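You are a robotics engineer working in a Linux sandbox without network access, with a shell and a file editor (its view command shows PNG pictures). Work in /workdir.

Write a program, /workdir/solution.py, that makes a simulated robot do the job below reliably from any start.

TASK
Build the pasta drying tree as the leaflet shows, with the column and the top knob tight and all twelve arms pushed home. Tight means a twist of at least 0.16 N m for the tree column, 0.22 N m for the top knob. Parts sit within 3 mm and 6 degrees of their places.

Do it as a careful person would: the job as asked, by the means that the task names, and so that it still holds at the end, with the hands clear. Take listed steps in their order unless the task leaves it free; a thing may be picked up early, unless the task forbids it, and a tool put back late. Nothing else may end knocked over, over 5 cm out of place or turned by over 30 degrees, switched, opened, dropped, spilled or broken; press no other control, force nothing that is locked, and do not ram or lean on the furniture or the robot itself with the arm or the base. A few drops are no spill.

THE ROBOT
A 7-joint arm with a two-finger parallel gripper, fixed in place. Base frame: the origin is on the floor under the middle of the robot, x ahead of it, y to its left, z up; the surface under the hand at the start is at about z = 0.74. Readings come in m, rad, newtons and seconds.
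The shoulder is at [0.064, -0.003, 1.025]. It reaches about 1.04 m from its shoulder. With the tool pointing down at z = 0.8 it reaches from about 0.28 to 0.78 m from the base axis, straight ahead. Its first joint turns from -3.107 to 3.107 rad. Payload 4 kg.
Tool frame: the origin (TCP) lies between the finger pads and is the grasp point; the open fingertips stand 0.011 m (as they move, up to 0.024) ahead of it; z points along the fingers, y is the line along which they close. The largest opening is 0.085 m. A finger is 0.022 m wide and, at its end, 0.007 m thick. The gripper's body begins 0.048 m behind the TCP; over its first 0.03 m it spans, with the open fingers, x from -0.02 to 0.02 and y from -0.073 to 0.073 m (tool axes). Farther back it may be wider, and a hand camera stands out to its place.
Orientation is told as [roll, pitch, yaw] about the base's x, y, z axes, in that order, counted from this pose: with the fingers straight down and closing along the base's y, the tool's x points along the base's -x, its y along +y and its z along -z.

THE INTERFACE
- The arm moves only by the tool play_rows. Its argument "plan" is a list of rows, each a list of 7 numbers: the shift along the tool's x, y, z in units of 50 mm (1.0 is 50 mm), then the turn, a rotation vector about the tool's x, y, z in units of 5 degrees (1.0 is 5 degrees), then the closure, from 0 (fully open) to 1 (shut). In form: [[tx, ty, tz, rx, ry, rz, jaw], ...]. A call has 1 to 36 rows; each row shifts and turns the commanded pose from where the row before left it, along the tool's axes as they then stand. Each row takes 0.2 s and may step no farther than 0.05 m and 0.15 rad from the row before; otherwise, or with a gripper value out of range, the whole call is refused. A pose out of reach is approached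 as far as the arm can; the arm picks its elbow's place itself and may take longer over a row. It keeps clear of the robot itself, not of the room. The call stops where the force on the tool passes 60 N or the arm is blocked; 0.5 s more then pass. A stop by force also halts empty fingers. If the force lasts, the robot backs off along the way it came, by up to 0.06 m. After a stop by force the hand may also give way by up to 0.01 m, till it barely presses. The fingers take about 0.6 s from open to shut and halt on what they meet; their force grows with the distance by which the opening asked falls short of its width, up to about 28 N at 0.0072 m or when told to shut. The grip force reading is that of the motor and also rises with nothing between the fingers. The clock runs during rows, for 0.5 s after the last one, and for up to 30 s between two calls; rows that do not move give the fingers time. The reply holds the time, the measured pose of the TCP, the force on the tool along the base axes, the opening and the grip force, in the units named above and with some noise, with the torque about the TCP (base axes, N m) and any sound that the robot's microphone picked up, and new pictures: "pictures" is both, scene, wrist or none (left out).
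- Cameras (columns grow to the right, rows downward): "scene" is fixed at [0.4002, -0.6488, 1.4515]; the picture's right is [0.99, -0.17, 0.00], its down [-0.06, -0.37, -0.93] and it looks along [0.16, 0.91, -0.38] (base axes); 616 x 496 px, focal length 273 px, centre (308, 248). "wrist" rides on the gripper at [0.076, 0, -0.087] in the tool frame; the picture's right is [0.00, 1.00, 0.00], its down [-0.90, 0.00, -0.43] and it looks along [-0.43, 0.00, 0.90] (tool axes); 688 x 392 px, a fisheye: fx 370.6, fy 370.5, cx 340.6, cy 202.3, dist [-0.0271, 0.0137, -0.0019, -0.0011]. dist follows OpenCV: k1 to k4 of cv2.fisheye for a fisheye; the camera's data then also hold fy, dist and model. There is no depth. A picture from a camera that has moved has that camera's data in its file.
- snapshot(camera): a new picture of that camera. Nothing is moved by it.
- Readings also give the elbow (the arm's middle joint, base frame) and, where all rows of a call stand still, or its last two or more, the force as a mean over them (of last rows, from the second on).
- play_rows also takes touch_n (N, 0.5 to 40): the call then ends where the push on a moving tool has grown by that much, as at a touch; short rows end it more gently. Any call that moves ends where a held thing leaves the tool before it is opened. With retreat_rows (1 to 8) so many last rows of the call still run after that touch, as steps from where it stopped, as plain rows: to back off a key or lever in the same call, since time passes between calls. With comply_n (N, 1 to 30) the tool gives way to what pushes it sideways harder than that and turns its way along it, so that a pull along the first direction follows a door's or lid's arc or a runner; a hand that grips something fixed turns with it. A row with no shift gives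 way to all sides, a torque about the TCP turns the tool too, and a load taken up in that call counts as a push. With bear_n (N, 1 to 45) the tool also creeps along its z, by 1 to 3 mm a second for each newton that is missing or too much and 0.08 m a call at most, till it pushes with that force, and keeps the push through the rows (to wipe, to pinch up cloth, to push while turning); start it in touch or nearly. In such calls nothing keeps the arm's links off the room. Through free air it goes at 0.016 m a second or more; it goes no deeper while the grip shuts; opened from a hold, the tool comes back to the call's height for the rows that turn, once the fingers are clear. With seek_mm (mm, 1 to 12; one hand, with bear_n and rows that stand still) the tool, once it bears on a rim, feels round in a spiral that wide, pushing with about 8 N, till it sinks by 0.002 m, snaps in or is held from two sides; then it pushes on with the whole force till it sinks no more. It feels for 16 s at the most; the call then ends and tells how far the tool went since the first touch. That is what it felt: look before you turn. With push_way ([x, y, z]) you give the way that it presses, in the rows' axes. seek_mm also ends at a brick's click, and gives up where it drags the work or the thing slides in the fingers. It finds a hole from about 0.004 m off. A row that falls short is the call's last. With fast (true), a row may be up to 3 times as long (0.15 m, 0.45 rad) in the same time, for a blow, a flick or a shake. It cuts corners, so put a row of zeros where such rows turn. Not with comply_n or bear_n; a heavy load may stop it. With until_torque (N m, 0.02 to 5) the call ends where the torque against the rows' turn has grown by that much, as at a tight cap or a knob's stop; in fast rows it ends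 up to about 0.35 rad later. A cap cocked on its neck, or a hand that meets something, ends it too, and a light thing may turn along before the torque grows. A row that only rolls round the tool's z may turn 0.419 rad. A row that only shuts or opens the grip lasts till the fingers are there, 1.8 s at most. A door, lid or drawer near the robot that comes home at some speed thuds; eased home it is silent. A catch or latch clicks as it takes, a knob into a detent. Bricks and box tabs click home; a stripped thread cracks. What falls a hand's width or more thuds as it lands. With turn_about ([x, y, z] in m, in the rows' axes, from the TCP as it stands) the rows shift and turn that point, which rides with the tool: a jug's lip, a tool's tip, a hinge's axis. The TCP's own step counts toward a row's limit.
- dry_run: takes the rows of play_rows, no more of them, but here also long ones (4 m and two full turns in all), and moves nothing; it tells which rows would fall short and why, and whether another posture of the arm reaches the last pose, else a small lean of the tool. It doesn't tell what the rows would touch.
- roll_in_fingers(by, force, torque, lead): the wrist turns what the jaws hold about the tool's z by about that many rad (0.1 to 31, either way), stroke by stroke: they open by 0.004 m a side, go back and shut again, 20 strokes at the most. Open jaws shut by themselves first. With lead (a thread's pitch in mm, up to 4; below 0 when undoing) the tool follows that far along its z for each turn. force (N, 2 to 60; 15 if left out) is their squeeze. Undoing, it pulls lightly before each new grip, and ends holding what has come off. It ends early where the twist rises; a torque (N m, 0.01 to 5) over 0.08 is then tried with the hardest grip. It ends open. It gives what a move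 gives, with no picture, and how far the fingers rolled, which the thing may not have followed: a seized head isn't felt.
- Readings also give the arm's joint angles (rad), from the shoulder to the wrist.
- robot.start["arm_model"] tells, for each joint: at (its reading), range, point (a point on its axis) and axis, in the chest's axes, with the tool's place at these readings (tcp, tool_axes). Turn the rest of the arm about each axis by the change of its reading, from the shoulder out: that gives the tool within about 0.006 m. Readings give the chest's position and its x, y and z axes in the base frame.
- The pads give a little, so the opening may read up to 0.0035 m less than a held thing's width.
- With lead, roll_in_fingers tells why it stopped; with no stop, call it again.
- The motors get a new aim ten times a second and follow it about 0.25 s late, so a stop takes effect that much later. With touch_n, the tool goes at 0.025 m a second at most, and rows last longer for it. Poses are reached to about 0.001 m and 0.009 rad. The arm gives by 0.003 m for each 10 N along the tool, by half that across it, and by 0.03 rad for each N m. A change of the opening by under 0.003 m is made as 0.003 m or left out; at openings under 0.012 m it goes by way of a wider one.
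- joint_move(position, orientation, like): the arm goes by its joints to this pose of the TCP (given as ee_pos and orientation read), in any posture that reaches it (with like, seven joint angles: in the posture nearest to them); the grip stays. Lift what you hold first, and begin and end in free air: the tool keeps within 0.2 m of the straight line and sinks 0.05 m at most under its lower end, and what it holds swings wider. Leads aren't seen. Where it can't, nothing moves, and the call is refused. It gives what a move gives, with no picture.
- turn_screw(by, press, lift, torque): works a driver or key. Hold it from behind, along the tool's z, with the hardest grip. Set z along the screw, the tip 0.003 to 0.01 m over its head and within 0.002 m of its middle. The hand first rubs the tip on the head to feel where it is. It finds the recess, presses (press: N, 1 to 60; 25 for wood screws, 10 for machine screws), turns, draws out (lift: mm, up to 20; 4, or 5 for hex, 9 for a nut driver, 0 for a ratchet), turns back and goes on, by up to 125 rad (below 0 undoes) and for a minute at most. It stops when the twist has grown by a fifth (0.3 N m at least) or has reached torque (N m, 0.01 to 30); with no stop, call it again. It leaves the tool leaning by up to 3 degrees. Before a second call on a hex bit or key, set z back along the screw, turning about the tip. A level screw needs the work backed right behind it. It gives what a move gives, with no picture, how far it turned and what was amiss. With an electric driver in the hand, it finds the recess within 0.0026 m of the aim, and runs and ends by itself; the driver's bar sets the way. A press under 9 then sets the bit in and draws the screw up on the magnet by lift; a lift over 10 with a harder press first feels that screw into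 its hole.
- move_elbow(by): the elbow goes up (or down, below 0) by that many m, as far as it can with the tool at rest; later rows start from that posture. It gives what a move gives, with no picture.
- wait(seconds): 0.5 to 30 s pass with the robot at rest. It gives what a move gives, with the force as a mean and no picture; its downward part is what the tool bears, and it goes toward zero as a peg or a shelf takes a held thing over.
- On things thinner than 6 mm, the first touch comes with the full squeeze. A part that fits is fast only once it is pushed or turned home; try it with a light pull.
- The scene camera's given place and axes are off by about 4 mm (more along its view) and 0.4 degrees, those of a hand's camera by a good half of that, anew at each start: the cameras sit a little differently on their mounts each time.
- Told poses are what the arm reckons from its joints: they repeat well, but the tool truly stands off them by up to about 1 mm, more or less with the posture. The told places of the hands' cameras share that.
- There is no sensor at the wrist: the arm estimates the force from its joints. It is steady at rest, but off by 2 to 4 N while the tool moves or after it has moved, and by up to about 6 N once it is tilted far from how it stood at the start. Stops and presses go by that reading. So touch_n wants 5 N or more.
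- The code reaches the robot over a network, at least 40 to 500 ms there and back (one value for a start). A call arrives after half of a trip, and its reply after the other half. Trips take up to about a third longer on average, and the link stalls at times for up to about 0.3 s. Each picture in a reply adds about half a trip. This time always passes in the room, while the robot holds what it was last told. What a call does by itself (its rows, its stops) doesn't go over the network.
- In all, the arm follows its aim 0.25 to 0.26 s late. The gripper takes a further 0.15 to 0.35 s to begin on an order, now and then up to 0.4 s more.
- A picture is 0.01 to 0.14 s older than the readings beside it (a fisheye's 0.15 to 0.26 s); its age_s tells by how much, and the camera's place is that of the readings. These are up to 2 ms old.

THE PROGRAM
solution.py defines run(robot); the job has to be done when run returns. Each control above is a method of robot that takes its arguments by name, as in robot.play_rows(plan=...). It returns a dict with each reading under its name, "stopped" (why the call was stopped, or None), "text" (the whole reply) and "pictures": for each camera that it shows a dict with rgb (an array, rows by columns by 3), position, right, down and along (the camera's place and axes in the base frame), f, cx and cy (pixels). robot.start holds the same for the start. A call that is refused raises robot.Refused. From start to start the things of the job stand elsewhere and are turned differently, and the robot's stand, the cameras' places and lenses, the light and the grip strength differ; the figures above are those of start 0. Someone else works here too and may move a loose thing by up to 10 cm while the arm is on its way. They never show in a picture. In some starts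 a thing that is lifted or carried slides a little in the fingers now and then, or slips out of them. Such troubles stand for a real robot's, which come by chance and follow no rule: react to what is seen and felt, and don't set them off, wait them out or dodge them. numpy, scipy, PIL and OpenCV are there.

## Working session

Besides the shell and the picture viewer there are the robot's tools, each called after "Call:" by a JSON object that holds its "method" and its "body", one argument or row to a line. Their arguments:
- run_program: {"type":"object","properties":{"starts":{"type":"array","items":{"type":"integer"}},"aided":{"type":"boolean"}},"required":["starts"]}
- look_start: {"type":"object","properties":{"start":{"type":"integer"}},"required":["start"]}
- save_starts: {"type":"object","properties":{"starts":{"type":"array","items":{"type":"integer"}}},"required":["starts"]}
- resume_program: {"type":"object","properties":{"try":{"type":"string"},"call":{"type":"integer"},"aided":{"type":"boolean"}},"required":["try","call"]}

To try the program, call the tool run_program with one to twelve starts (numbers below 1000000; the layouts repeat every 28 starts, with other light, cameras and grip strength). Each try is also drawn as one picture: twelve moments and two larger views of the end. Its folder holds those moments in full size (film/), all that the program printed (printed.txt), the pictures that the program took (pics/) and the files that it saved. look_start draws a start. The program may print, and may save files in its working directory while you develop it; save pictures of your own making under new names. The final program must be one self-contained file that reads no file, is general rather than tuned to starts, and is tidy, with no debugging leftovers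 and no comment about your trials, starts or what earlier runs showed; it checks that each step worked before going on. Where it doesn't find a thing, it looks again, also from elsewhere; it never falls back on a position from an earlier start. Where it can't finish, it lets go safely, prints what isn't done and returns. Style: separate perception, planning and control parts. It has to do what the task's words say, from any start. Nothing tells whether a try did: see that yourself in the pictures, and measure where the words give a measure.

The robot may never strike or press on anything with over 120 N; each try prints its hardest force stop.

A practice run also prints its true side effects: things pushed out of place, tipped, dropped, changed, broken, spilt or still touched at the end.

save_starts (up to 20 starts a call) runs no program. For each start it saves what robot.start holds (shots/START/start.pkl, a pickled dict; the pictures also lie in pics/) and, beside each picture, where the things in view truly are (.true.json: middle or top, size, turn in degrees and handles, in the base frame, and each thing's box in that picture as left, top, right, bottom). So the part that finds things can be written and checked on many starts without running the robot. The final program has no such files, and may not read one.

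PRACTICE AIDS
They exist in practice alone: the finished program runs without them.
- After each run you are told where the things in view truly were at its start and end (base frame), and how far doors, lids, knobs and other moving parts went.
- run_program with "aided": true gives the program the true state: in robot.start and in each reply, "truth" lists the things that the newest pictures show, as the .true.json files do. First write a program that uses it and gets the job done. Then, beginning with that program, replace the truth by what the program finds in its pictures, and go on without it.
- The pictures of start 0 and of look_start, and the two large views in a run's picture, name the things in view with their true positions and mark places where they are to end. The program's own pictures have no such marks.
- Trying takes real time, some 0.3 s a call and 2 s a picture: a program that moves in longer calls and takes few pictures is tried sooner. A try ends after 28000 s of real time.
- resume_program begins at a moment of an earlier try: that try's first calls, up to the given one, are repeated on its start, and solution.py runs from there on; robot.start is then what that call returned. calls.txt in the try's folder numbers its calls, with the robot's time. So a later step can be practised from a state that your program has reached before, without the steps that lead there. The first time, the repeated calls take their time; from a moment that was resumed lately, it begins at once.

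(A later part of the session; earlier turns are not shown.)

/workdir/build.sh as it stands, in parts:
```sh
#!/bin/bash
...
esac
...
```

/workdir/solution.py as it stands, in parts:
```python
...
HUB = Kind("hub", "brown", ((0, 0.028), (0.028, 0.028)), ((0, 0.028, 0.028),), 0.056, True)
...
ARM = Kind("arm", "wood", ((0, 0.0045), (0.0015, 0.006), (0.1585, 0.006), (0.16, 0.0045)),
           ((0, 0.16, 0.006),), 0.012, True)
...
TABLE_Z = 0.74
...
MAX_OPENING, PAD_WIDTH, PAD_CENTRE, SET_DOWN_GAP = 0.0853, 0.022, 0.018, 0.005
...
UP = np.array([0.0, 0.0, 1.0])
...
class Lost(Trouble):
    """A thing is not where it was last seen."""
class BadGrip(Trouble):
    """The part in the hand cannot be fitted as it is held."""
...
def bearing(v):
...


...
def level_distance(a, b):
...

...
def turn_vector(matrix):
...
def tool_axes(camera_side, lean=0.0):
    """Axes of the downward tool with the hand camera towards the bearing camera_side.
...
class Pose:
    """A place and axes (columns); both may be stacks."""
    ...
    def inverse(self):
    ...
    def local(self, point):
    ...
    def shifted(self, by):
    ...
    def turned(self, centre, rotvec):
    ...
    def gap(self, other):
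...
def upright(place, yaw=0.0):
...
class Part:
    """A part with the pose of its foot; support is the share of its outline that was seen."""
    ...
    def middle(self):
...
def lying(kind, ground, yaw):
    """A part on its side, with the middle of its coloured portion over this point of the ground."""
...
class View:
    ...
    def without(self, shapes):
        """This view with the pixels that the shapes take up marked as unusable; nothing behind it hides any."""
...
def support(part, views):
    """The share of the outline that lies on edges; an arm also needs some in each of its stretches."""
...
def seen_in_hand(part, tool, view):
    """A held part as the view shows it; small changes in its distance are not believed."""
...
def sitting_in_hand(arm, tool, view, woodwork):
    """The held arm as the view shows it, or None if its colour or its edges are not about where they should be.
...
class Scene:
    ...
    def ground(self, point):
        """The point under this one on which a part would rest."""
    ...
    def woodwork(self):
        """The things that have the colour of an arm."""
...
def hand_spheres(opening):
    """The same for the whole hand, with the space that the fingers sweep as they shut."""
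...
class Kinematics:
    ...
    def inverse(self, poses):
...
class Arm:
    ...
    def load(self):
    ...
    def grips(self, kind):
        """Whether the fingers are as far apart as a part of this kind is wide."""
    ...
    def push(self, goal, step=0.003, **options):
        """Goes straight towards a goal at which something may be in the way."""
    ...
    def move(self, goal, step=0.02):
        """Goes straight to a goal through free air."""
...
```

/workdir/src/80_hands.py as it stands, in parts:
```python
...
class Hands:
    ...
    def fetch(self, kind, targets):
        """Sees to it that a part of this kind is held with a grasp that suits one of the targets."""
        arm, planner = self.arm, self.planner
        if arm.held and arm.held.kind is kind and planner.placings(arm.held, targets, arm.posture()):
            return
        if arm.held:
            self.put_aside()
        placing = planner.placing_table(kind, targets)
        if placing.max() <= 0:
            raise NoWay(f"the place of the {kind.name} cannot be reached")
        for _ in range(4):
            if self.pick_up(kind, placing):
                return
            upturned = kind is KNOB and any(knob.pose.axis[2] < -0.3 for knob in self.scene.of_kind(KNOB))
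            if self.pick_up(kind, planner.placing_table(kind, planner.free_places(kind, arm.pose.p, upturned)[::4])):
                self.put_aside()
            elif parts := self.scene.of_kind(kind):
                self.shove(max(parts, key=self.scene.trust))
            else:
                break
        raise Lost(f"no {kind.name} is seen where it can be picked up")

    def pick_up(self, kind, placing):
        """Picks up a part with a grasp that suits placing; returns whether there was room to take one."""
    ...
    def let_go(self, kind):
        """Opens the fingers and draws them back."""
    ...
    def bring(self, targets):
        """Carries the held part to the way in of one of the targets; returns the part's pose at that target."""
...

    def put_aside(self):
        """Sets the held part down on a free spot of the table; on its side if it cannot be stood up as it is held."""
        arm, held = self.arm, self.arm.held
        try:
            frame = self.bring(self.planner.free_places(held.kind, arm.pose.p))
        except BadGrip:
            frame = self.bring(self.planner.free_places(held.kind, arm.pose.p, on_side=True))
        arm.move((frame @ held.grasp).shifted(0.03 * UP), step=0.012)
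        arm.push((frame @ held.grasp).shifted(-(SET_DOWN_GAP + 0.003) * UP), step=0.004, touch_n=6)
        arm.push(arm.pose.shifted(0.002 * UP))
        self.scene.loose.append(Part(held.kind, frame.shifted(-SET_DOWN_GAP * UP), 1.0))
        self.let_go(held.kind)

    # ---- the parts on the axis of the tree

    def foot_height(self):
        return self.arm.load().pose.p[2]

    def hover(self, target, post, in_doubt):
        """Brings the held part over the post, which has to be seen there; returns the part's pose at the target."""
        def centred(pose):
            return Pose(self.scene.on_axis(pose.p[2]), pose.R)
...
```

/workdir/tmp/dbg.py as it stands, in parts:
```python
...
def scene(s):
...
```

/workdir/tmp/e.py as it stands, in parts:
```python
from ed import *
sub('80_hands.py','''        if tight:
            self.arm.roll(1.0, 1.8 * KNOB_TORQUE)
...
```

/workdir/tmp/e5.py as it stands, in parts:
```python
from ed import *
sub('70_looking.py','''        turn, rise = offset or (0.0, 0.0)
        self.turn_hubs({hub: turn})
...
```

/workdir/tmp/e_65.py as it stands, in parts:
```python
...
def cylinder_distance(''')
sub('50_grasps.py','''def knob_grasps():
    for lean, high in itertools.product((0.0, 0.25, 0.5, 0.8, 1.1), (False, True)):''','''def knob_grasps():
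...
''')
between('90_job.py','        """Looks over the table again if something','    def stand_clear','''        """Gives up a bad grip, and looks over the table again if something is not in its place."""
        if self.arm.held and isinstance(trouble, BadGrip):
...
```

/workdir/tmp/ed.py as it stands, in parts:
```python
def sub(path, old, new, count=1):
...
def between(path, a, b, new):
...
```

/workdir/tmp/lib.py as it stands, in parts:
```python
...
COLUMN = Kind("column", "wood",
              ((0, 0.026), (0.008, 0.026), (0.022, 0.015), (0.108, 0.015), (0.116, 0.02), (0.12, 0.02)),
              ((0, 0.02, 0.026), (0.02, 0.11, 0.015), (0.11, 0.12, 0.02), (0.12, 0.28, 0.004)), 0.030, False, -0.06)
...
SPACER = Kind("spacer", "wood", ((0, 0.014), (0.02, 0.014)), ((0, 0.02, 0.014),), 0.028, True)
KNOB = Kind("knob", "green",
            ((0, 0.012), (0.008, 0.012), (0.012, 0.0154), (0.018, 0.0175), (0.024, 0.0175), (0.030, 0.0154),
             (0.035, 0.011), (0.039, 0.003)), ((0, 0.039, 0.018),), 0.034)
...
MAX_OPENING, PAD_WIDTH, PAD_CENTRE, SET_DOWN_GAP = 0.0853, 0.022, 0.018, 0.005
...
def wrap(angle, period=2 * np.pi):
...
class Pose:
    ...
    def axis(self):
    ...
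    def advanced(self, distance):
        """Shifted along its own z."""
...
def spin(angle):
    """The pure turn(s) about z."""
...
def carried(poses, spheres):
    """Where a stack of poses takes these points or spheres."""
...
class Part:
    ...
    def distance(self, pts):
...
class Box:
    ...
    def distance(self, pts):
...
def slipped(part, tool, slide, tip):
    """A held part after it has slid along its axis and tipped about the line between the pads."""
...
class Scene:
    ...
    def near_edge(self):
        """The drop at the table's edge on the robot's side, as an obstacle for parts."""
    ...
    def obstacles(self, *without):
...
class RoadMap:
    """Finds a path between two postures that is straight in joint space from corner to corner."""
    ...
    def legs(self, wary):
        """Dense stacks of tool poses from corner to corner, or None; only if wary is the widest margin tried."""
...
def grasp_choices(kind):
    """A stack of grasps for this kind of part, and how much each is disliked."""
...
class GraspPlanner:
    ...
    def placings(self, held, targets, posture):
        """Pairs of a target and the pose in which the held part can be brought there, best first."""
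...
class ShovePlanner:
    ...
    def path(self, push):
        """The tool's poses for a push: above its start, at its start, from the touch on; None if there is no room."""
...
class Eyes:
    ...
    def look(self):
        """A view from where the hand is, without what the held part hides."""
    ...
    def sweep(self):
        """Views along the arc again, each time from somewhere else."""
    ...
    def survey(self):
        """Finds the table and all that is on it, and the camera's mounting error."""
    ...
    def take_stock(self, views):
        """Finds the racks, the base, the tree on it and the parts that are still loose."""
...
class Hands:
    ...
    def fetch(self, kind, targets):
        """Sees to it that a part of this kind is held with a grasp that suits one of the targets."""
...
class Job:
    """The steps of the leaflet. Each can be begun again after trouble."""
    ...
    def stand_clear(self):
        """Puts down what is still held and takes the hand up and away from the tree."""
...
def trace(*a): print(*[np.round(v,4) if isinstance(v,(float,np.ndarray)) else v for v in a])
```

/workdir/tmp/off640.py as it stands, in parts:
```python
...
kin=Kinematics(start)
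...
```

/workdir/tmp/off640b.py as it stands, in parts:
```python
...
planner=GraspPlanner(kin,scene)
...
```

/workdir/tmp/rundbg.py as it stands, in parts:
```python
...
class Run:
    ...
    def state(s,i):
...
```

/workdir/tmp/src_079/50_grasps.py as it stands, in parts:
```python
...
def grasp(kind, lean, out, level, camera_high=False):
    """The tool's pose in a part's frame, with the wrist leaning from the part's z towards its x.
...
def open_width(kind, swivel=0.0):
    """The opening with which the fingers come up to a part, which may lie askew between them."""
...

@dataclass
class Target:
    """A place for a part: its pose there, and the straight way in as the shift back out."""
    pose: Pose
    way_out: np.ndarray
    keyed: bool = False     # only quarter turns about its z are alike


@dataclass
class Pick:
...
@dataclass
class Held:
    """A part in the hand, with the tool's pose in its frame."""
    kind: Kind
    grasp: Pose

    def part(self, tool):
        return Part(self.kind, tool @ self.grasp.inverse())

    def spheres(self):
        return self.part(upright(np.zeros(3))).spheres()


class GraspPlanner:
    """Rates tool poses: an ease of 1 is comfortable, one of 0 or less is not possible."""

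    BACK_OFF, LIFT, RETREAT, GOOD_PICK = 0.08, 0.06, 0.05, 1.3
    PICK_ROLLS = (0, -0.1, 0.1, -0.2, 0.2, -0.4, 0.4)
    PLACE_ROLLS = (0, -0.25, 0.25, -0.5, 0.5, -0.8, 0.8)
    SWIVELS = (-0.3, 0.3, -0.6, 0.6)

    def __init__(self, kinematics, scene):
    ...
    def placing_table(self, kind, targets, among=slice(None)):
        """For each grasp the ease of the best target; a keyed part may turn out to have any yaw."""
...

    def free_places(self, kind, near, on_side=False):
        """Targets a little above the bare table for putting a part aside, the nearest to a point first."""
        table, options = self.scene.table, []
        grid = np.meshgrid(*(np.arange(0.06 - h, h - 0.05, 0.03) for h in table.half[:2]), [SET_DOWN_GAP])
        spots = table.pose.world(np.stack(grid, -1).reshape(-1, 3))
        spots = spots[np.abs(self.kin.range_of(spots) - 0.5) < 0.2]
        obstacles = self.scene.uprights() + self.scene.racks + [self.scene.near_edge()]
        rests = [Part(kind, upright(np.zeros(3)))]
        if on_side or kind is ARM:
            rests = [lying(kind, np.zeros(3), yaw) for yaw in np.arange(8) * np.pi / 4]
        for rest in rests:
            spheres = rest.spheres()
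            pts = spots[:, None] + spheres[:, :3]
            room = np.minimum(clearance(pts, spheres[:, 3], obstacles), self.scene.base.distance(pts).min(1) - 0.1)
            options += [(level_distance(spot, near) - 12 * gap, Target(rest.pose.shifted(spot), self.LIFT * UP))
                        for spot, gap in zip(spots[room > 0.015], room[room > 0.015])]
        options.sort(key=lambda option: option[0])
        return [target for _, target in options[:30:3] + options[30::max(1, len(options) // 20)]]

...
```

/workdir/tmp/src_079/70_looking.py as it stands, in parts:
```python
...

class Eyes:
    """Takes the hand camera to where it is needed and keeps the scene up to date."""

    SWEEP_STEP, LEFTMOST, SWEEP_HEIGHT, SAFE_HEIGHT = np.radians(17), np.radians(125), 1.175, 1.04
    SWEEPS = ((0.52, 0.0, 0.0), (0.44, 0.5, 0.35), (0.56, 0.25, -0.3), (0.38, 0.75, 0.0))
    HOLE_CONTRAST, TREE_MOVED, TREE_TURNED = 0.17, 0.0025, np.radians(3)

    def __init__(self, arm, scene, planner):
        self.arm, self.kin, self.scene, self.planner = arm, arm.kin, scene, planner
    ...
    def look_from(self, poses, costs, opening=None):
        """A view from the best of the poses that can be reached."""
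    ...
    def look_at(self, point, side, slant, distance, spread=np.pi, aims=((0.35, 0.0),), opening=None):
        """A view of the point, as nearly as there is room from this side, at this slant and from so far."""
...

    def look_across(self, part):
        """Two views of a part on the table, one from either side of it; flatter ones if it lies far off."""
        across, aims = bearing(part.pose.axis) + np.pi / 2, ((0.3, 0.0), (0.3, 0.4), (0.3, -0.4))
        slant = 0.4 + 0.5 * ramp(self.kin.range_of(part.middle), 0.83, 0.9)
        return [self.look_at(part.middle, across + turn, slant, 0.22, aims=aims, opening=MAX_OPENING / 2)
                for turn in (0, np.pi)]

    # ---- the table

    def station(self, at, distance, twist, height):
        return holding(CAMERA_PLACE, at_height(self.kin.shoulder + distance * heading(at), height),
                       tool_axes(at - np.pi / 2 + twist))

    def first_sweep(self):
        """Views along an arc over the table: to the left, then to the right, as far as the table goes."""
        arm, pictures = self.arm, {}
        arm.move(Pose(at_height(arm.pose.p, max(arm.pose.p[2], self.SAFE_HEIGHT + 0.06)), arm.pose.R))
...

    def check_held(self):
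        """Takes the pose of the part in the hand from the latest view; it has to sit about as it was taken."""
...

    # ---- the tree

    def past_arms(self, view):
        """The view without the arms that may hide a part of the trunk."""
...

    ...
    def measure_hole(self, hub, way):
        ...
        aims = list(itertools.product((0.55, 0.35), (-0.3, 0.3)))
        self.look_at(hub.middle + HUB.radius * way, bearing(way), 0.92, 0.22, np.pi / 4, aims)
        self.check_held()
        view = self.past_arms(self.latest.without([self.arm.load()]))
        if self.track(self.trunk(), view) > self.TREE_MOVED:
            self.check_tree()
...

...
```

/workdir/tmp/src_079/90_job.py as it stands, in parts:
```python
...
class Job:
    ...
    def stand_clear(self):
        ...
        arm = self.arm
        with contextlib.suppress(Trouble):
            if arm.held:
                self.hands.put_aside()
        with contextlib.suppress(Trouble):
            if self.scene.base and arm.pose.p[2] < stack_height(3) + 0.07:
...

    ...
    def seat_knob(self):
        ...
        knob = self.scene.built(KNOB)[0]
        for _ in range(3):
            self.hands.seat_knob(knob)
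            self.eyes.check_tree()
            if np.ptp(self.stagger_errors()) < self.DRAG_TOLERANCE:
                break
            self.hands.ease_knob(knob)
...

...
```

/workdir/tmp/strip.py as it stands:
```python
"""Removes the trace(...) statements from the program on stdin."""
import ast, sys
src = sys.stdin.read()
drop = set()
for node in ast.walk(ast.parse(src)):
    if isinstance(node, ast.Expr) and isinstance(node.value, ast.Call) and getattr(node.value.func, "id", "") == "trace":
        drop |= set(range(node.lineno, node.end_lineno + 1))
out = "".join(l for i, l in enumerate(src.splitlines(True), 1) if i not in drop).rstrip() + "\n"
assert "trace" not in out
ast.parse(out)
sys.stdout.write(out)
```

```bash
cd /workdir/tmp; grep -n "free_places\|put_aside\|check_held\|Held(" ../src/*.py; python3 - <<'E'
from ed import *
sub('50_grasps.py','''class Held:
    """A part in the hand, with the tool's pose in its frame."""
    kind: Kind
    grasp: Pose

    def part(self, tool):
        return Part(self.kind, tool @ self.grasp.inverse())

    def spheres(self):
        return self.part(upright(np.zeros(3))).spheres()
''','''class Held:
    """A part in the hand, with the tool's pose in its frame."""
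    kind: Kind
    grasp: Pose
    or_else: "Held" = None  # how it may sit instead, while that is in doubt

    def part(self, tool):
        return Part(self.kind, tool @ self.grasp.inverse())

    def spheres(self):
        return np.vstack([held.part(upright(np.zeros(3))).spheres() for held in (self, self.or_else) if held])

    def hanging_rests(self):
        """The part as it hangs from the upright hand when the lower of the two touches the ground."""
        spheres = np.vstack([hand_spheres(open_width(self.kind)), self.spheres()])
        height = np.max(spheres[:, 2] + spheres[:, 3])
        return [self.part(Pose(height * UP, tool_axes(yaw))) for yaw in np.arange(8) * np.pi / 4]
''')
sub('50_grasps.py','''@dataclass
class Target:''','''def usual_rests(kind, on_side=False):
    """The ways in which a part stands or lies at the origin."""
    if on_side or kind is ARM:
        return [lying(kind, np.zeros(3), yaw) for yaw in np.arange(8) * np.pi / 4]
    return [Part(kind, upright(np.zeros(3)))]


@dataclass
class Target:''')
sub('50_grasps.py','''    def free_places(self, kind, near, on_side=False):
        """Targets a little above the bare table for putting a part aside, the nearest to a point first."""''',
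'''    def free_places(self, rests, near):
        """Targets a little above the bare table for a part in one of these rests, the nearest to a point first."""''')
sub('50_grasps.py','''        rests = [Part(kind, upright(np.zeros(3)))]
        if on_side or kind is ARM:
            rests = [lying(kind, np.zeros(3), yaw) for yaw in np.arange(8) * np.pi / 4]
        for rest in rests:
            spheres = rest.spheres()
            pts = spots[:, None] + spheres[:, :3]
''','''        for rest in rests:
            spheres = rest.spheres()
            pts = spots[:, None] + spheres[:, :3]
''')
sub('80_hands.py','''            if self.pick_up(kind, planner.placing_table(kind, planner.free_places(kind, arm.pose.p, upturned)[::4])):
''','''            places = planner.free_places(usual_rests(kind, upturned), arm.pose.p)
            if self.pick_up(kind, planner.placing_table(kind, places[::4])):
''')
between('80_hands.py','    def put_aside(self):','    # ---- the parts on the axis','''    def put_aside(self):
        """Sets the held part down on a free spot of the table: upright, else on its side, else just as it hangs."""
        held = self.arm.held
        for on_side in (False, True):
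            with contextlib.suppress(BadGrip):
                return self.set_down(usual_rests(held.kind, on_side))
        self.set_down(held.hanging_rests())
        raise Lost(f"the {held.kind.name} had to be set down askew")

    def set_down(self, rests):
        arm, held = self.arm, self.arm.held
        frame = self.bring(self.planner.free_places(rests, arm.pose.p))
        arm.move((frame @ held.grasp).shifted(0.03 * UP), step=0.012)
        arm.push((frame @ held.grasp).shifted(-(SET_DOWN_GAP + 0.003) * UP), step=0.004, touch_n=6)
        arm.push(arm.pose.shifted(0.002 * UP))
        self.scene.loose.append(Part(held.kind, frame.shifted(-SET_DOWN_GAP * UP), 1.0))
        self.let_go(held.kind)

''')
between('70_looking.py','    def check_held(self):','    # ---- the tree','''    def held_as_seen(self, taken):
        """How the latest view shows the part in the hand, how clearly, and whether that is about as it was taken."""
        tool = self.arm.pose
        expected = taken.part(tool)
        sitting = taken.kind is ARM and sitting_in_hand(expected, tool, self.latest, self.scene.woodwork())
        found = sitting or seen_in_hand(expected, tool, self.latest)
        trace("held", found.kind.name, support(expected, [self.latest]), found.support, "foot",
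              expected.pose.local(found.pose.p) @ expected.pose.R.T @ tool.R * 1e3, "tip",
              np.degrees(turn_vector(found.pose.R @ expected.pose.R.T) @ tool.R[:, 1]), self.arm.opening * 1e3)
        pose = found.pose if sitting or found.support > 0.33 else expected.pose
        sits = bool(sitting) if taken.kind is ARM else pose.gap(expected.pose)[0] < 0.007
        return Sighting(Held(taken.kind, pose.inverse() @ tool), found.support, sits)

    def check_held(self):
        """Takes the pose of the part in the hand from the latest view; it has to sit about as it was taken.

        An arm that the view leaves in doubt is looked at once more, before another background and in another light.
        """
        arm, taken = self.arm, self.arm.held
        seen = self.held_as_seen(taken)
        clearly_slipped = seen.support > 0.75 and np.any(np.array(seen.held.grasp.gap(taken.grasp)) > (0.004, 0.05))
        if taken.kind is ARM and not seen.sits and not clearly_slipped:
            arm.held = replace(taken, or_else=seen.held)
            with contextlib.suppress(NoWay):
                self.look_turned()
                seen = max(seen, self.held_as_seen(taken), key=lambda sighting: (sighting.sits, sighting.support))
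        arm.held = seen.held
        if not seen.sits or not arm.grips(taken.kind):
            raise BadGrip(f"the {taken.kind.name} has shifted in the fingers")

''')
sub('70_looking.py','''    # ---- the table
''','''    def look_turned(self):
        """A view from a little higher, with the hand turned about the vertical."""
        here, options = self.arm.pose, list(itertools.product((-0.7, 0.7, -0.4, 0.4, 0.0), (0.04, 0.09, 0.15)))
        poses = [here.turned(here.p, turn * UP).shifted(rise * UP) for turn, rise in options]
        return self.look_from(poses, [3 * rise - abs(turn) for turn, rise in options])

    # ---- the table
''')
sub('70_looking.py','''class Eyes:''','''@dataclass
class Sighting:
    """What a view shows of the part in the hand."""
    held: Held
    support: float
    sits: bool              # about as it was taken


class Eyes:''')
sub('70_looking.py','''        """How the latest view shows the part in the hand, how clearly, and whether that is about as it was taken."""
''','''        """The part in the hand as the latest view shows it."""
''')
sub('70_looking.py','''        self.look_at(hub.middle + HUB.radius * way, bearing(way), 0.92, 0.22, np.pi / 4, aims)
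        self.check_held()
        view = self.past_arms(self.latest.without([self.arm.load()]))
''','''        view = self.past_arms(self.look_at(hub.middle + HUB.radius * way, bearing(way), 0.92, 0.22, np.pi / 4, aims))
        self.check_held()
''')
sub('90_job.py','''        with contextlib.suppress(Trouble):
            if arm.held:
                self.hands.put_aside()
''','''        for _ in range(3):
            with contextlib.suppress(Trouble):
                if arm.held:
                    self.hands.put_aside()
''')
E
cd ..; ./build.sh final && python3 tmp/lint.py; cp tmp/final_079.py solution.py; ls exp
```

```text
../src/50_grasps.py:260:    def free_places(self, kind, near, on_side=False):
../src/70_looking.py:178:    def check_held(self):
../src/70_looking.py:187:            arm.held = Held(found.kind, found.pose.inverse() @ arm.pose)
../src/70_looking.py:256:        self.check_held()
../src/70_looking.py:269:        self.check_held()
../src/80_hands.py:25:            self.put_aside()
../src/80_hands.py:33:            if self.pick_up(kind, planner.placing_table(kind, planner.free_places(kind, arm.pose.p, upturned)[::4])):
../src/80_hands.py:34:                self.put_aside()
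../src/80_hands.py:120:        self.arm.held = Held(kind, hold @ Pose(error.p * (1, 0, 1), about(1, turn_vector(error.R)[1])))
../src/80_hands.py:137:    def put_aside(self):
../src/80_hands.py:141:            frame = self.bring(self.planner.free_places(held.kind, arm.pose.p))
../src/80_hands.py:143:            frame = self.bring(self.planner.free_places(held.kind, arm.pose.p, on_side=True))
../src/80_hands.py:325:        self.eyes.check_held()
../src/90_job.py:60:            self.hands.put_aside()
../src/90_job.py:64:            self.hands.put_aside()
../src/90_job.py:71:                self.hands.put_aside()
2993 lines
calib.py
catch.py
common.py
e1.py
e10.py
e11.py
e12.py
e13.py
e14.py
e15.py
e16.py
e17.py
e18.py
e19.py
e2.py
e20.py
e3.py
e4.py
e5.py
e6.py
e7.py
e8.py
e9.py
knob.py
short.py
survey.py
trace.py
x_corner.py
x_drop.py
x_mast.py
x_mast2.py
x_mast3.py
x_tight.py
x_tight2.py
x_tight3.py
x_tight4.py
```

```bash
cd /workdir/tmp; cat > off640d.py <<'E'
from off640b import *
import time
rng=np.random.default_rng(0)
t=tool(577); q=kin.inverse(t)
def feasible(h,rests):
    pl=planner.placings(h,planner.free_places(rests,t.p),q)
    sp=np.vstack([hand_spheres(h.kind.grip_width),h.spheres()])
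    for k,(target,frame) in enumerate(pl[:6]):
        goal=(frame@h.grasp).shifted(target.way_out)
        if RoadMap(kin,q,kin.inverse(goal),sp,scene.obstacles()).legs(h.kind is ARM):
            return len(pl),k,round(float(np.arccos(-goal.axis[2])),2)
    return None
for kind,n in ((ARM,14),(HUB,5),(SPACER,4),(KNOB,4),(COLUMN,4)):
    G,C=grasp_choices(kind)
    for _ in range(n):
        g=G[rng.integers(len(C))]
        if kind is HUB: g=spin(rng.uniform(-.78,.78))@g
        e=Held(kind,g).part(t)
        slide,tip,deep=rng.uniform(-1,1)*(0.07 if kind is ARM else 0.01),rng.uniform(-1.3,1.3),rng.uniform(0,0.012)
        p=slipped(e,t,slide,tip); h=Held(kind,p.pose.shifted(-deep*t.axis).inverse()@t)
        t0=time.time()
        print(kind.name,np.round([slide*1e3,tip,deep*1e3],1),[feasible(h,r) for r in (usual_rests(kind),usual_rests(kind,True),h.hanging_rests())],round(time.time()-t0,1),flush=True)
E
time python3 off640d.py
```

```text
arm [-32.2  -1.2   0.2] [None, None, (509, 0, 0.02)] 0.7
arm [43.9  1.1  7.3] [None, None, (351, 0, 0.09)] 1.0
arm [6.1 1.1 9.8] [None, None, (97, 0, nan)] 1.0
arm [-69.6   0.9   0.4] [None, None, (107, 0, nan)] 1.1
arm [-45.4   0.9   6.5] [(10, 0, 0.64), (10, 0, 0.64), (101, 0, nan)] 1.8
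arm [-28.   -0.2   0.3] [(95, 0, 0.1), (95, 0, 0.1), (95, 0, nan)] 1.5
arm [23.9  0.4  7.4] [(16, 0, 0.22), (16, 0, 0.22), (122, 0, nan)] 0.7
arm [-16.3   1.3  11.8] [None, None, (524, 0, 0.04)] 0.6
arm [21.1  0.5  4.7] [None, None, (130, 0, 0.0)] 0.8
arm [-51.1   0.6   6.3] [None, None, (39, 0, 0.19)] 0.7
arm [-2.   1.  11.2] [None, None, (237, 0, nan)] 1.0
arm [-19.9   0.2   3.9] [None, None, (137, 0, nan)] 0.9
arm [-22.7  -0.3  10.7] [None, None, (65, 0, nan)] 0.7
arm [-38.2   0.3   1. ] [None, None, (110, 0, nan)] 1.0
hub [-5.2  1.   0.7] [(383, 0, 0.63), None, (229, 0, nan)] 0.8
hub [-7.  -0.1  9.6] [(313, 0, 0.82), (32, 0, 0.75), (128, 0, 0.0)] 1.6
hub [-1.9 -0.8  1.1] [(566, 0, 0.02), None, (533, 0, 0.01)] 1.1
hub [-4.   0.4  2.4] [(303, 0, 0.8), (55, 0, 0.78), (111, 0, 0.09)] 1.7
hub [-7.9  0.3 11.1] [(376, 0, 0.46), None, (296, 0, nan)] 1.0
spacer [-1.2  1.2  6. ] [None, (39, 0, 0.56), (54, 0, nan)] 1.3
spacer [ 2.4  1.3 11.4] [None, (16, 0, 0.28), (52, 0, nan)] 1.4
spacer [-0.8  0.7  6. ] [None, (18, 0, 0.25), (49, 0, nan)] 1.0
spacer [ 5.7 -0.2  8.8] [None, None, (118, 0, nan)] 0.7
knob [4.2 1.1 1.4] [(400, 0, 0.32), None, (407, 0, nan)] 0.9
knob [8.5 1.2 0.2] [None, None, None] 0.2
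knob [ 7.3  1.3 11.5] [None, None, (362, 0, 0.08)] 0.6
knob [9.5 1.  9.9] [None, None, (78, 0, 0.13)] 0.5
column [-0.4 -0.7  9.6] [(522, 0, 0.15), None, (486, 0, 0.04)] 1.2
column [-4.7  0.1  5.3] [(227, 0, 0.95), (32, 0, 0.72), (144, 0, 0.0)] 1.2
column [ 8.6 -1.2  8.8] [(555, 0, 0.11), None, (549, 0, nan)] 1.5
column [-9.4  0.6  0.2] [None, (87, 0, 0.21), (140, 0, nan)] 1.8/workdir/tmp/off640d.py:11: RuntimeWarning: invalid value encountered in arccos
  return len(pl),k,round(float(np.arccos(-goal.axis[2])),2)

real	0m32.449s
user	0m32.482s
sys	0m0.116s
```

```bash
cd /workdir/tmp; python3 - <<'E'
from ed import *
between('50_grasps.py','    def hanging_rests(self):','class GraspPlanner','''    def askew_rests(self):
        """For each lean of the hand, the part's poses when it or the hand meets the ground; the lowest ones first."""
        spheres, sets = np.vstack([hand_spheres(open_width(self.kind)), self.spheres()]), []
        for lean in np.linspace(-0.9, 0.9, 13):
            height = np.max(spheres[:, 3] - spheres[:, :3] @ tool_axes(0.0, lean)[2])
            sets.append([self.part(Pose(height * UP, tool_axes(yaw, lean))) for yaw in np.arange(8) * np.pi / 4])
        return sorted(sets, key=lambda rests: rests[0].middle[2])


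''')
sub('50_grasps.py','def free_places(self, rests, near):','def free_places(self, rests, near, keyed=False):')
sub('50_grasps.py','''            options += [(level_distance(spot, near) - 12 * gap, Target(rest.pose.shifted(spot), self.LIFT * UP))
''','''            options += [(level_distance(spot, near) - 12 * gap, Target(rest.pose.shifted(spot), self.LIFT * UP, keyed))
''')
between('80_hands.py','    def put_aside(self):','        arm.move((frame @ held.grasp).shifted(0.03 * UP)','''    def put_aside(self):
        """Sets the held part down on a free spot of the table: upright, else on its side, else as low as it gets."""
        held = self.arm.held
        for on_side in (False, True):
            with contextlib.suppress(BadGrip):
                return self.set_down(usual_rests(held.kind, on_side))
        for rests in held.askew_rests():
            with contextlib.suppress(BadGrip):
                self.set_down(rests, keyed=True)
                raise Lost(f"the {held.kind.name} had to be set down askew")
        raise BadGrip(f"there is no place to set the {held.kind.name} down")

    def set_down(self, rests, keyed=False):
        arm, held = self.arm, self.arm.held
        frame = self.bring(self.planner.free_places(rests, arm.pose.p, keyed))
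''')
E
cd ..; ./build.sh final && python3 tmp/lint.py; cp tmp/final_079.py solution.py; cd tmp; cat > off640d.py <<'E'
from off640b import *
import time
rng=np.random.default_rng(0)
t=tool(577); q=kin.inverse(t)
def feasible(h,rests,keyed=False):
    pl=planner.placings(h,planner.free_places(rests,t.p,keyed),q)
    sp=np.vstack([hand_spheres(h.kind.grip_width),h.spheres()])
    for k,(target,frame) in enumerate(pl[:6]):
        goal=(frame@h.grasp).shifted(target.way_out)
        if RoadMap(kin,q,kin.inverse(goal),sp,scene.obstacles()).legs(h.kind is ARM):
            return len(pl),k,'lean %.2f'%np.arccos(min(1,-goal.axis[2])),'mid %.0f'%(1e3*(Part(h.kind,frame).middle[2]-TABLE_Z)),'tilt %.2f'%np.arcsin(np.clip(frame.axis[2],-1,1)),'same',np.allclose(frame.R,target.pose.R)
    return None
for kind,n in ((ARM,14),(HUB,5),(SPACER,4),(KNOB,4),(COLUMN,4)):
    G,C=grasp_choices(kind)
    for _ in range(n):
        g=G[rng.integers(len(C))]
        if kind is HUB: g=spin(rng.uniform(-.78,.78))@g
        e=Held(kind,g).part(t)
        slide,tip,deep=rng.uniform(-1,1)*(0.07 if kind is ARM else 0.01),rng.uniform(-1.3,1.3),rng.uniform(0,0.012)
        p=slipped(e,t,slide,tip); h=Held(kind,p.pose.shifted(-deep*t.axis).inverse()@t)
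        t0=time.time()
        for k,r in enumerate(h.askew_rests()):
            if f:=feasible(h,r,True): break
        print(kind.name,np.round([slide*1e3,tip,deep*1e3],1),k,f,round(time.time()-t0,1),flush=True)
E
time python3 off640d.py
```

```text
2998 lines
arm [-32.2  -1.2   0.2] 0 (39, 0, 'lean 1.05', 'mid 57', 'tilt -0.60', 'same', False) 1.2
arm [43.9  1.1  7.3] 0 (14, 0, 'lean 0.90', 'mid 35', 'tilt -0.32', 'same', True) 0.7
arm [6.1 1.1 9.8] 0 (16, 0, 'lean 0.45', 'mid 18', 'tilt 0.08', 'same', True) 0.7
arm [-69.6   0.9   0.4] 0 (14, 0, 'lean 0.90', 'mid 44', 'tilt -0.33', 'same', True) 0.5
arm [-45.4   0.9   6.5] 0 (9, 0, 'lean 0.60', 'mid 14', 'tilt 0.04', 'same', True) 0.7
arm [-28.   -0.2   0.3] 0 (26, 0, 'lean 0.15', 'mid 15', 'tilt 0.05', 'same', True) 0.6
arm [23.9  0.4  7.4] 0 (24, 0, 'lean 0.15', 'mid 16', 'tilt 0.07', 'same', True) 0.9
arm [-16.3   1.3  11.8] 0 (20, 0, 'lean 0.90', 'mid 48', 'tilt 0.50', 'same', True) 1.1
arm [21.1  0.5  4.7] 0 (21, 0, 'lean 0.30', 'mid 18', 'tilt 0.01', 'same', True) 0.6
arm [-51.1   0.6   6.3] 0 (19, 0, 'lean 0.75', 'mid 14', 'tilt 0.02', 'same', True) 0.3
arm [-2.   1.  11.2] 0 (18, 0, 'lean 0.90', 'mid 25', 'tilt 0.09', 'same', True) 0.5
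arm [-19.9   0.2   3.9] 0 (16, 0, 'lean 0.30', 'mid 18', 'tilt 0.09', 'same', True) 0.7
arm [-22.7  -0.3  10.7] 0 (22, 0, 'lean 0.15', 'mid 21', 'tilt 0.13', 'same', True) 0.4
arm [-38.2   0.3   1. ] 0 (10, 0, 'lean 0.30', 'mid 15', 'tilt 0.02', 'same', True) 0.5
hub [-5.2  1.   0.7] 0 (43, 0, 'lean 0.00', 'mid 33', 'tilt 0.94', 'same', True) 0.4
hub [-7.  -0.1  9.6] 0 (9, 0, 'lean 0.75', 'mid 33', 'tilt -0.00', 'same', True) 0.1
hub [-1.9 -0.8  1.1] 0 (49, 0, 'lean 0.60', 'mid 33', 'tilt 0.95', 'same', True) 0.4
hub [-4.   0.4  2.4] 0 (8, 0, 'lean 0.75', 'mid 33', 'tilt 0.02', 'same', True) 0.3
hub [-7.9  0.3 11.1] 0 (60, 0, 'lean 0.03', 'mid 33', 'tilt 1.14', 'same', False) 0.3
spacer [-1.2  1.2  6. ] 0 (17, 0, 'lean 0.30', 'mid 18', 'tilt -0.26', 'same', True) 0.5
spacer [ 2.4  1.3 11.4] 0 (7, 0, 'lean 0.90', 'mid 20', 'tilt -0.62', 'same', True) 0.1
spacer [-0.8  0.7  6. ] 0 (14, 0, 'lean 0.15', 'mid 19', 'tilt 0.10', 'same', True) 0.2
spacer [ 5.7 -0.2  8.8] 0 (11, 0, 'lean 0.45', 'mid 21', 'tilt 0.69', 'same', True) 0.2
knob [4.2 1.1 1.4] 0 (10, 0, 'lean 0.90', 'mid 27', 'tilt 0.35', 'same', True) 1.0
knob [8.5 1.2 0.2] 0 (20, 0, 'lean 0.30', 'mid 24', 'tilt 0.05', 'same', True) 0.5
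knob [ 7.3  1.3 11.5] 0 (6, 0, 'lean 0.90', 'mid 27', 'tilt -0.36', 'same', True) 0.3
knob [9.5 1.  9.9] 0 (8, 0, 'lean 0.90', 'mid 25', 'tilt 0.16', 'same', True) 0.1
column [-0.4 -0.7  9.6] 0 (30, 0, 'lean 0.90', 'mid 95', 'tilt 0.52', 'same', True) 0.4
column [-4.7  0.1  5.3] 0 (14, 0, 'lean 0.75', 'mid 27', 'tilt -0.13', 'same', True) 0.2
column [ 8.6 -1.2  8.8] 0 (35, 0, 'lean 0.90', 'mid 101', 'tilt 0.57', 'same', True) 0.2
column [-9.4  0.6  0.2] 0 (27, 0, 'lean 0.30', 'mid 30', 'tilt -0.15', 'same', True) 0.8
real	0m16.328s
user	0m16.170s
sys	0m0.094s
```

```bash
cd /workdir; cat exp/x_drop.py | head -40; cat > exp/x_askew.py <<'E'


def run(robot):
    job = Job(robot)
    job.eyes.survey()
    hands, eyes, arm, planner, scene = job.hands, job.eyes, job.arm, job.planner, job.scene
    real = sitting_in_hand
    def take():
        places = planner.free_places(usual_rests(ARM), arm.pose.p)
        hands.fetch(ARM, places[::4])
    for trial, angle in enumerate((0.0, 0.45, -0.5)):
        try:
            take()
            if trial == 0:
                count = [0]
                def once(*a):
                    count[0] += 1
                    return None if count[0] == 1 else real(*a)
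                globals()['sitting_in_hand'] = once
                eyes.look(); eyes.check_held()
                globals()['sitting_in_hand'] = real
                trace("X second look passed", count[0], arm.held.or_else)
                hands.put_aside()
                continue
            eyes.look(); eyes.check_held()
            frame = hands.bring(planner.free_places(usual_rests(ARM), arm.pose.p))
            low = (frame @ arm.held.grasp)
            pads = low.advanced(PAD_CENTRE).p
            tipped = low.turned(pads, angle * low.R[:, 1])
            arm.move(tipped.shifted(0.06 * UP))
            arm.push(tipped.shifted(0.008 * UP), step=0.004, touch_n=12)
            arm.move(tipped.shifted(0.12 * UP))
            eyes.look()
            try:
                eyes.check_held()
                trace("X not noticed")
            except BadGrip as e:
                trace("X", e)
            hands.put_aside()
            trace("X usual rest")
        except Trouble as e:
            trace("X trouble", e)
            if not arm.held:
                eyes.look()
                eyes.take_stock(eyes.sweep())
    job.stand_clear()
E
./build.sh exp/x_askew.py
```

```text
def _drop(self, kind, height, tip):
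    h, arm, pl = self.hands, self.arm, self.planner
    places = pl.free_places(kind, self.scene.of_kind(kind)[0].middle)
    h.fetch(kind, places)
    frame = h.bring(places)
    tool = (frame @ arm.held.grasp).shifted(height * UP + 0.03 * UP)
    arm.move(tool)
    part = arm.load()
    sign = 1 if tool.turned(part.middle, 0.3 * tool.R[:, 1]).axis[2] < tool.turned(part.middle, -0.3 * tool.R[:, 1]).axis[2] else -1
    arm.move(tool.turned(part.pose.advanced(kind.profile[-1][0] / 2).p, sign * tip * tool.R[:, 1]))
    trace("DROP", kind.name, arm.load().middle, arm.load().pose.axis)
    arm.held = None
    arm.grip(MAX_OPENING)
    arm.call("wait", seconds=3)
    arm.move(arm.aim.shifted(0.1 * UP))
    self.eyes.take_stock(self.eyes.sweep())

def _again(self, kind):
    h, pl = self.hands, self.planner
    strays = [p for p in self.scene.of_kind(kind) if not p.plumb]
    if strays:
        others = [p for p in self.scene.of_kind(kind) if p is not strays[0]]
        for p in others: self.scene.misses += [p.middle] * 3
        h.fetch(kind, pl.free_places(kind, strays[0].middle))
        self.eyes.look(); self.eyes.check_held()
        h.put_aside()
        self.scene.misses.clear()

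def _steps(self):
    yield "survey", self.eyes.survey
    yield "free", self.free_arms
    for kind, height, tip in ((HUB, 0.03, 1.3), (SPACER, 0.03, 1.3), (KNOB, 0.1, 0.3), (COLUMN, 0.03, 0.5)):
        yield "drop " + kind.name, functools.partial(_drop, self, kind, height, tip)
    for kind in (HUB, SPACER, KNOB, COLUMN):
        yield "again " + kind.name, functools.partial(_again, self, kind)
    yield "last", lambda: self.eyes.take_stock(self.eyes.sweep())
Job.steps = _steps
Job.ATTEMPTS = 2
```

Call:
{"method": "run_program", "body": {
  "starts": [3]
}}

```text
start 3: the program ran to its end; ended at 221 s after 102 calls; force stops 0; side effects: none; picture: runs/082_start3/film.png
truly, at the start (base frame, m): marble base middle [0.424, 0.325, 0.759], turned -38.0 degrees; arm hub middle [0.162, 0.475, 0.754], turned -94.0 degrees; tree spacer middle [0.403, 0.138, 0.75], turned -64.0 degrees; drying arm middle [0.235, 0.648, 0.762], turned 46.0 degrees; drying arm middle [0.266, 0.618, 0.762], turned 46.0 degrees; drying arm middle [0.17, 0.711, 0.746], turned -3.0 degrees; drying arm middle [0.328, 0.557, 0.762], turned 46.0 degrees; arm hub middle [0.095, 0.604, 0.754], turned 33.0 degrees; tree spacer middle [0.604, -0.071, 0.75], turned -112.0 degrees; drying arm middle [0.199, 0.404, 0.746], turned -136.0 degrees; drying arm middle [0.389, 0.498, 0.762], turned 46.0 degrees; drying arm middle [0.521, 0.009, 0.746], turned 124.0 degrees; drying arm middle [0.735, 0.21, 0.762], turned -117.0 degrees; arm hub middle [0.546, 0.241, 0.754], turned -125.0 degrees; tree spacer middle [0.628, 0.289, 0.75], turned -159.0 degrees; drying arm middle [0.77, 0.145, 0.762], turned 56.0 degrees
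truly, at the end (base frame, m): marble base middle [0.424, 0.325, 0.759], turned -38.0 degrees; arm hub middle [0.162, 0.475, 0.754], turned -94.0 degrees; tree spacer middle [0.403, 0.138, 0.75], turned -64.0 degrees; drying arm middle [0.237, 0.646, 0.762], turned 46.0 degrees; drying arm middle [0.268, 0.616, 0.762], turned 46.0 degrees; drying arm middle [0.17, 0.711, 0.746], turned -3.0 degrees; drying arm middle [0.618, 0.004, 0.746], turned -45.0 degrees; arm hub middle [0.095, 0.604, 0.754], turned 33.0 degrees; tree spacer middle [0.604, -0.071, 0.75], turned -112.0 degrees; drying arm middle [0.122, 0.684, 0.746], turned -180.0 degrees; drying arm middle [0.009, 0.531, 0.746], turned 135.0 degrees; drying arm middle [0.521, 0.009, 0.746], turned 124.0 degrees; drying arm middle [0.735, 0.21, 0.762], turned -117.0 degrees; arm hub middle [0.546, 0.241, 0.754], turned -125.0 degrees; tree spacer middle [0.628, 0.289, 0.75], turned -159.0 degrees; drying arm middle [0.77, 0.145, 0.762], turned 56.0 degrees
```

```bash
cd /workdir; cp tmp/final_079.py solution.py; grep -v sighted runs/082_start3/trace.txt | cut -c1-220
```

```text
[16 29s c0] stock c0.91 h1.00 h1.00 h0.99 s0.96 s0.92 s0.88 k1.00 a1.00 a0.99 a0.98 a0.97 a0.94 a0.93 a0.92 a0.91 a0.91 a0.89 a0.87 a0.86
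[27 63s c13] stock c0.85 h1.00 h1.00 h0.85 s0.95 s0.92 s0.84 k1.00 a1.00 a0.98 a0.98 a0.97 a0.97 a0.97 a0.95 a0.93 a0.92 a0.91 a0.85 a0.73
[27 63s c13] pick arm 1.58 lean 1.37 [17.2  0.  84.9]
[31 82s c25]    lying 0.85
[31 82s c25] refit arm 0.85 [-0.8 -1.6  0. ] [0.3885 0.4973 0.762 ]
[31 82s c25]    anew 1.60 26.00 lean 1.37 [17.2  0.  84.9]
[36 90s c26] held arm 0.76 0.96 foot [ 0.5  0.6 -0. ] tip 0.97 11.50
[38 93s c26]    sitting 0 [100. 100.] [-0.2  0.3 -0.1]
[38 93s c26] held arm 0.87 1.00 foot [-0.   0.3  0.2] tip 0.07 11.50
[38 93s c26] X second look passed 2 None
[44 104s c26] pick arm 1.54 lean 1.37 [21.7  0.  84.9]
[48 112s c27]    lying 1.00
[48 112s c27] refit arm 1.00 [-0.5363 -0.2569  0.    ] [0.1991 0.4038 0.746 ]
[48 112s c27]    anew 1.55 26.00 lean 1.37 [21.7  0.  84.9]
[53 120s c27]    sitting 0 [100.  97. 100.] [ 1.9  0.7 -0.4]
[53 120s c27] held arm 0.59 0.98 foot [-0.8  0.7 -1.8] tip -0.32 12.00
[58 132s c27]    sitting 0 [14.6 64.6 80.5] [0.3 0.5 0.7]
[58 132s c27] held arm 0.30 1.00 foot [ -0.7  -0.6 -20.3] tip -13.92 11.50
[58 132s c27] X the arm has shifted in the fingers
[65 150s c28] X usual rest
[65 150s c28] pick arm 1.59 lean 1.37 [17.2  0.  84.9]
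[69 156s c28]    lying 0.92
[69 156s c28] refit arm 0.92 [-1.0508 -1.0873  0.    ] [0.3279 0.5568 0.762 ]
[69 156s c28]    anew 1.60 26.00 lean 1.37 [17.2  0.  84.9]
[74 164s c29]    sitting 0 [100.  99. 100.] [ 0.   0.6 -0.2]
[74 164s c29] held arm 0.58 1.00 foot [-0.2  0.6  0. ] tip 0.09 11.50
[79 176s c29]    sitting 30 [ 0. 23. 80.] [ 0.2  1.  -7.6]
[79 176s c29] held arm 0.04 0.89 foot [ 6.5  0.3 19.1] tip 16.12 11.50
[79 176s c29] X the arm has shifted in the fingers
[85 188s c30] X trouble the arm had to be set down askew
[100 208s c30] stock c0.91 h0.99 h0.98 h0.93 s0.95 s0.92 s0.79 k1.00 a1.00 a0.99 a0.99 a0.99 a0.97 a0.97 a0.96 a0.95 a0.95 a0.92 a0.88 a0.85
```

```bash
cd /workdir/tmp; cat > overfloor.py <<'E'
from rundbg import *
import os,sys,time
lib.trace=lambda *a: None
runs=[d for d in sorted(glob.glob('/workdir/runs/07[58]*')) if os.path.exists(d+'/calls.pkl')]
cases=[]
for d in runs:
    name=d.split('/')[-1]; R=Run(name); tot=out=near=0; worst=[]
    for a,b in zip(R.pics,R.pics[1:]):
        sb=R.state(b)
        if not sb or not sb['held']: continue
        sa=R.state(a); held=sb['held']; held.kind=getattr(lib,held.kind.name.upper())
        if sa['held'] is None:
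            if held.kind is ARM: continue
            k=[i for i in range(a,b) if R.calls[i]['r']['width']<held.kind.grip_width+0.003]
            if not k: continue
            a=k[0]+1
        kin,scene=sb['kin'],sb['scene']
        def post(i):
            q=kin.inverse(R.pose(i)); roll=R.calls[i]['r']['joint angles'][6]; q[5]=roll+wrap(q[5]-roll); return q
        sp=np.vstack([hand_spheres(held.kind.grip_width),held.spheres()])
        cases.append((name,a,b,post(a),post(b),held,scene,kin))
        legs=RoadMap(kin,post(a),post(b),sp,scene.obstacles()).legs(held.kind is ARM)
        if not legs: continue
        mid=held.part(upright(np.zeros(3))).middle
        P=np.vstack([carried(l,mid[None])[:,0] for l in legs]); e=scene.near_edge().distance(P)
        tot+=len(e); out+=np.sum(e<0); near+=np.sum(e<0.05); worst.append(int(e.min()*1e3))
    print(name,'base from edge %.2f'%scene.near_edge().distance(scene.base.middle),'share out %.2f near %.2f'%(out/tot,near/tot),worst,flush=True)
pickle.dump(cases,open('carries.pkl','wb'))
E
time python3 overfloor.py
```

```text
075_start616 base from edge 0.19 share out 0.00 near 0.04 [190, 37, 49, 190, 163, 163, 65, 107, 190, 149, 187, 188, 198, 110, 165, 3, 215, 150, 173, 271, 5, 198, 119, 221, 95]
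075_start622 base from edge 0.23 share out 0.00 near 0.01 [84, 26, 88, 169, 196, 196, 78, 154, 110, 55, 224, 267, 267, 167, 183, 77, 208, 236, 28, 53, 210, 274, 87, 46]
075_start623 base from edge 0.23 share out 0.00 near 0.02 [227, 137, 180, 180, 91, 109, 227, 231, 26, 112, 66, 104, 225, 225, 211, 100, 33, 67, 156, 104, 35, 187, 142, 75, 308, 206]
075_start624 base from edge 0.24 share out 0.00 near 0.00 [237, 101, 95, 117, 59, 84, 133, 131, 236, 237, 282, 320, 90, 61, 215, 344, 258, 91, 78, 187, 136, 268]
075_start625 base from edge 0.36 share out 0.00 near 0.00 [148, 54, 173, 115, 79, 60, 84, 70, 317, 317, 235, 143, 163, 414, 299, 159, 234, 303, 329, 84, 315, 324, 82, 196, 227, 341, 301, 309]
075_start626 base from edge 0.31 share out 0.00 near 0.01 [168, 106, 312, 121, 239, 239, 114, 126, 44, 124, 313, 312, 226, 80, 265, 108, 217, 299, 165, 82, 182, 124, 303, 316]
078_start627 base from edge 0.22 share out 0.00 near 0.04 [224, 224, 26, 221, 182, 198, 175, 166, 166, 28, 197, 197, 62, 111, 112, 73, 220, 219, 249, 183, 63, 267, 41, 220, 212, 266, 176, 176, 177, 133, 245, 119, 272, 216, 232]
078_start628 base from edge 0.14 share out 0.00 near 0.06 [134, 89, 69, 135, 107, 107, 59, 136, 160, 71, 116, 103, 133, 134, 171, 230, 97, 185, 9, 42, 8, 100, 36, 140, 61, 244, 138]
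078_start629 base from edge 0.21 share out 0.00 near 0.02 [210, 58, 202, 202, 79, 151, 206, 206, 71, 107, 98, 96, 210, 233, 49, 114, 207, 95, -6, 229, 284, 175, 230, 308, 63, 272]
078_start630 base from edge 0.27 share out 0.00 near 0.01 [266, 56, 263, 233, 233, 54, 55, 235, 235, 49, 62, 49, 107, 264, 264, 281, 36, 67, 74, 226, 167, 104, 347, 154, 220, 170, 237]
real	1m17.519s
user	1m17.313s
sys	0m0.336s
```

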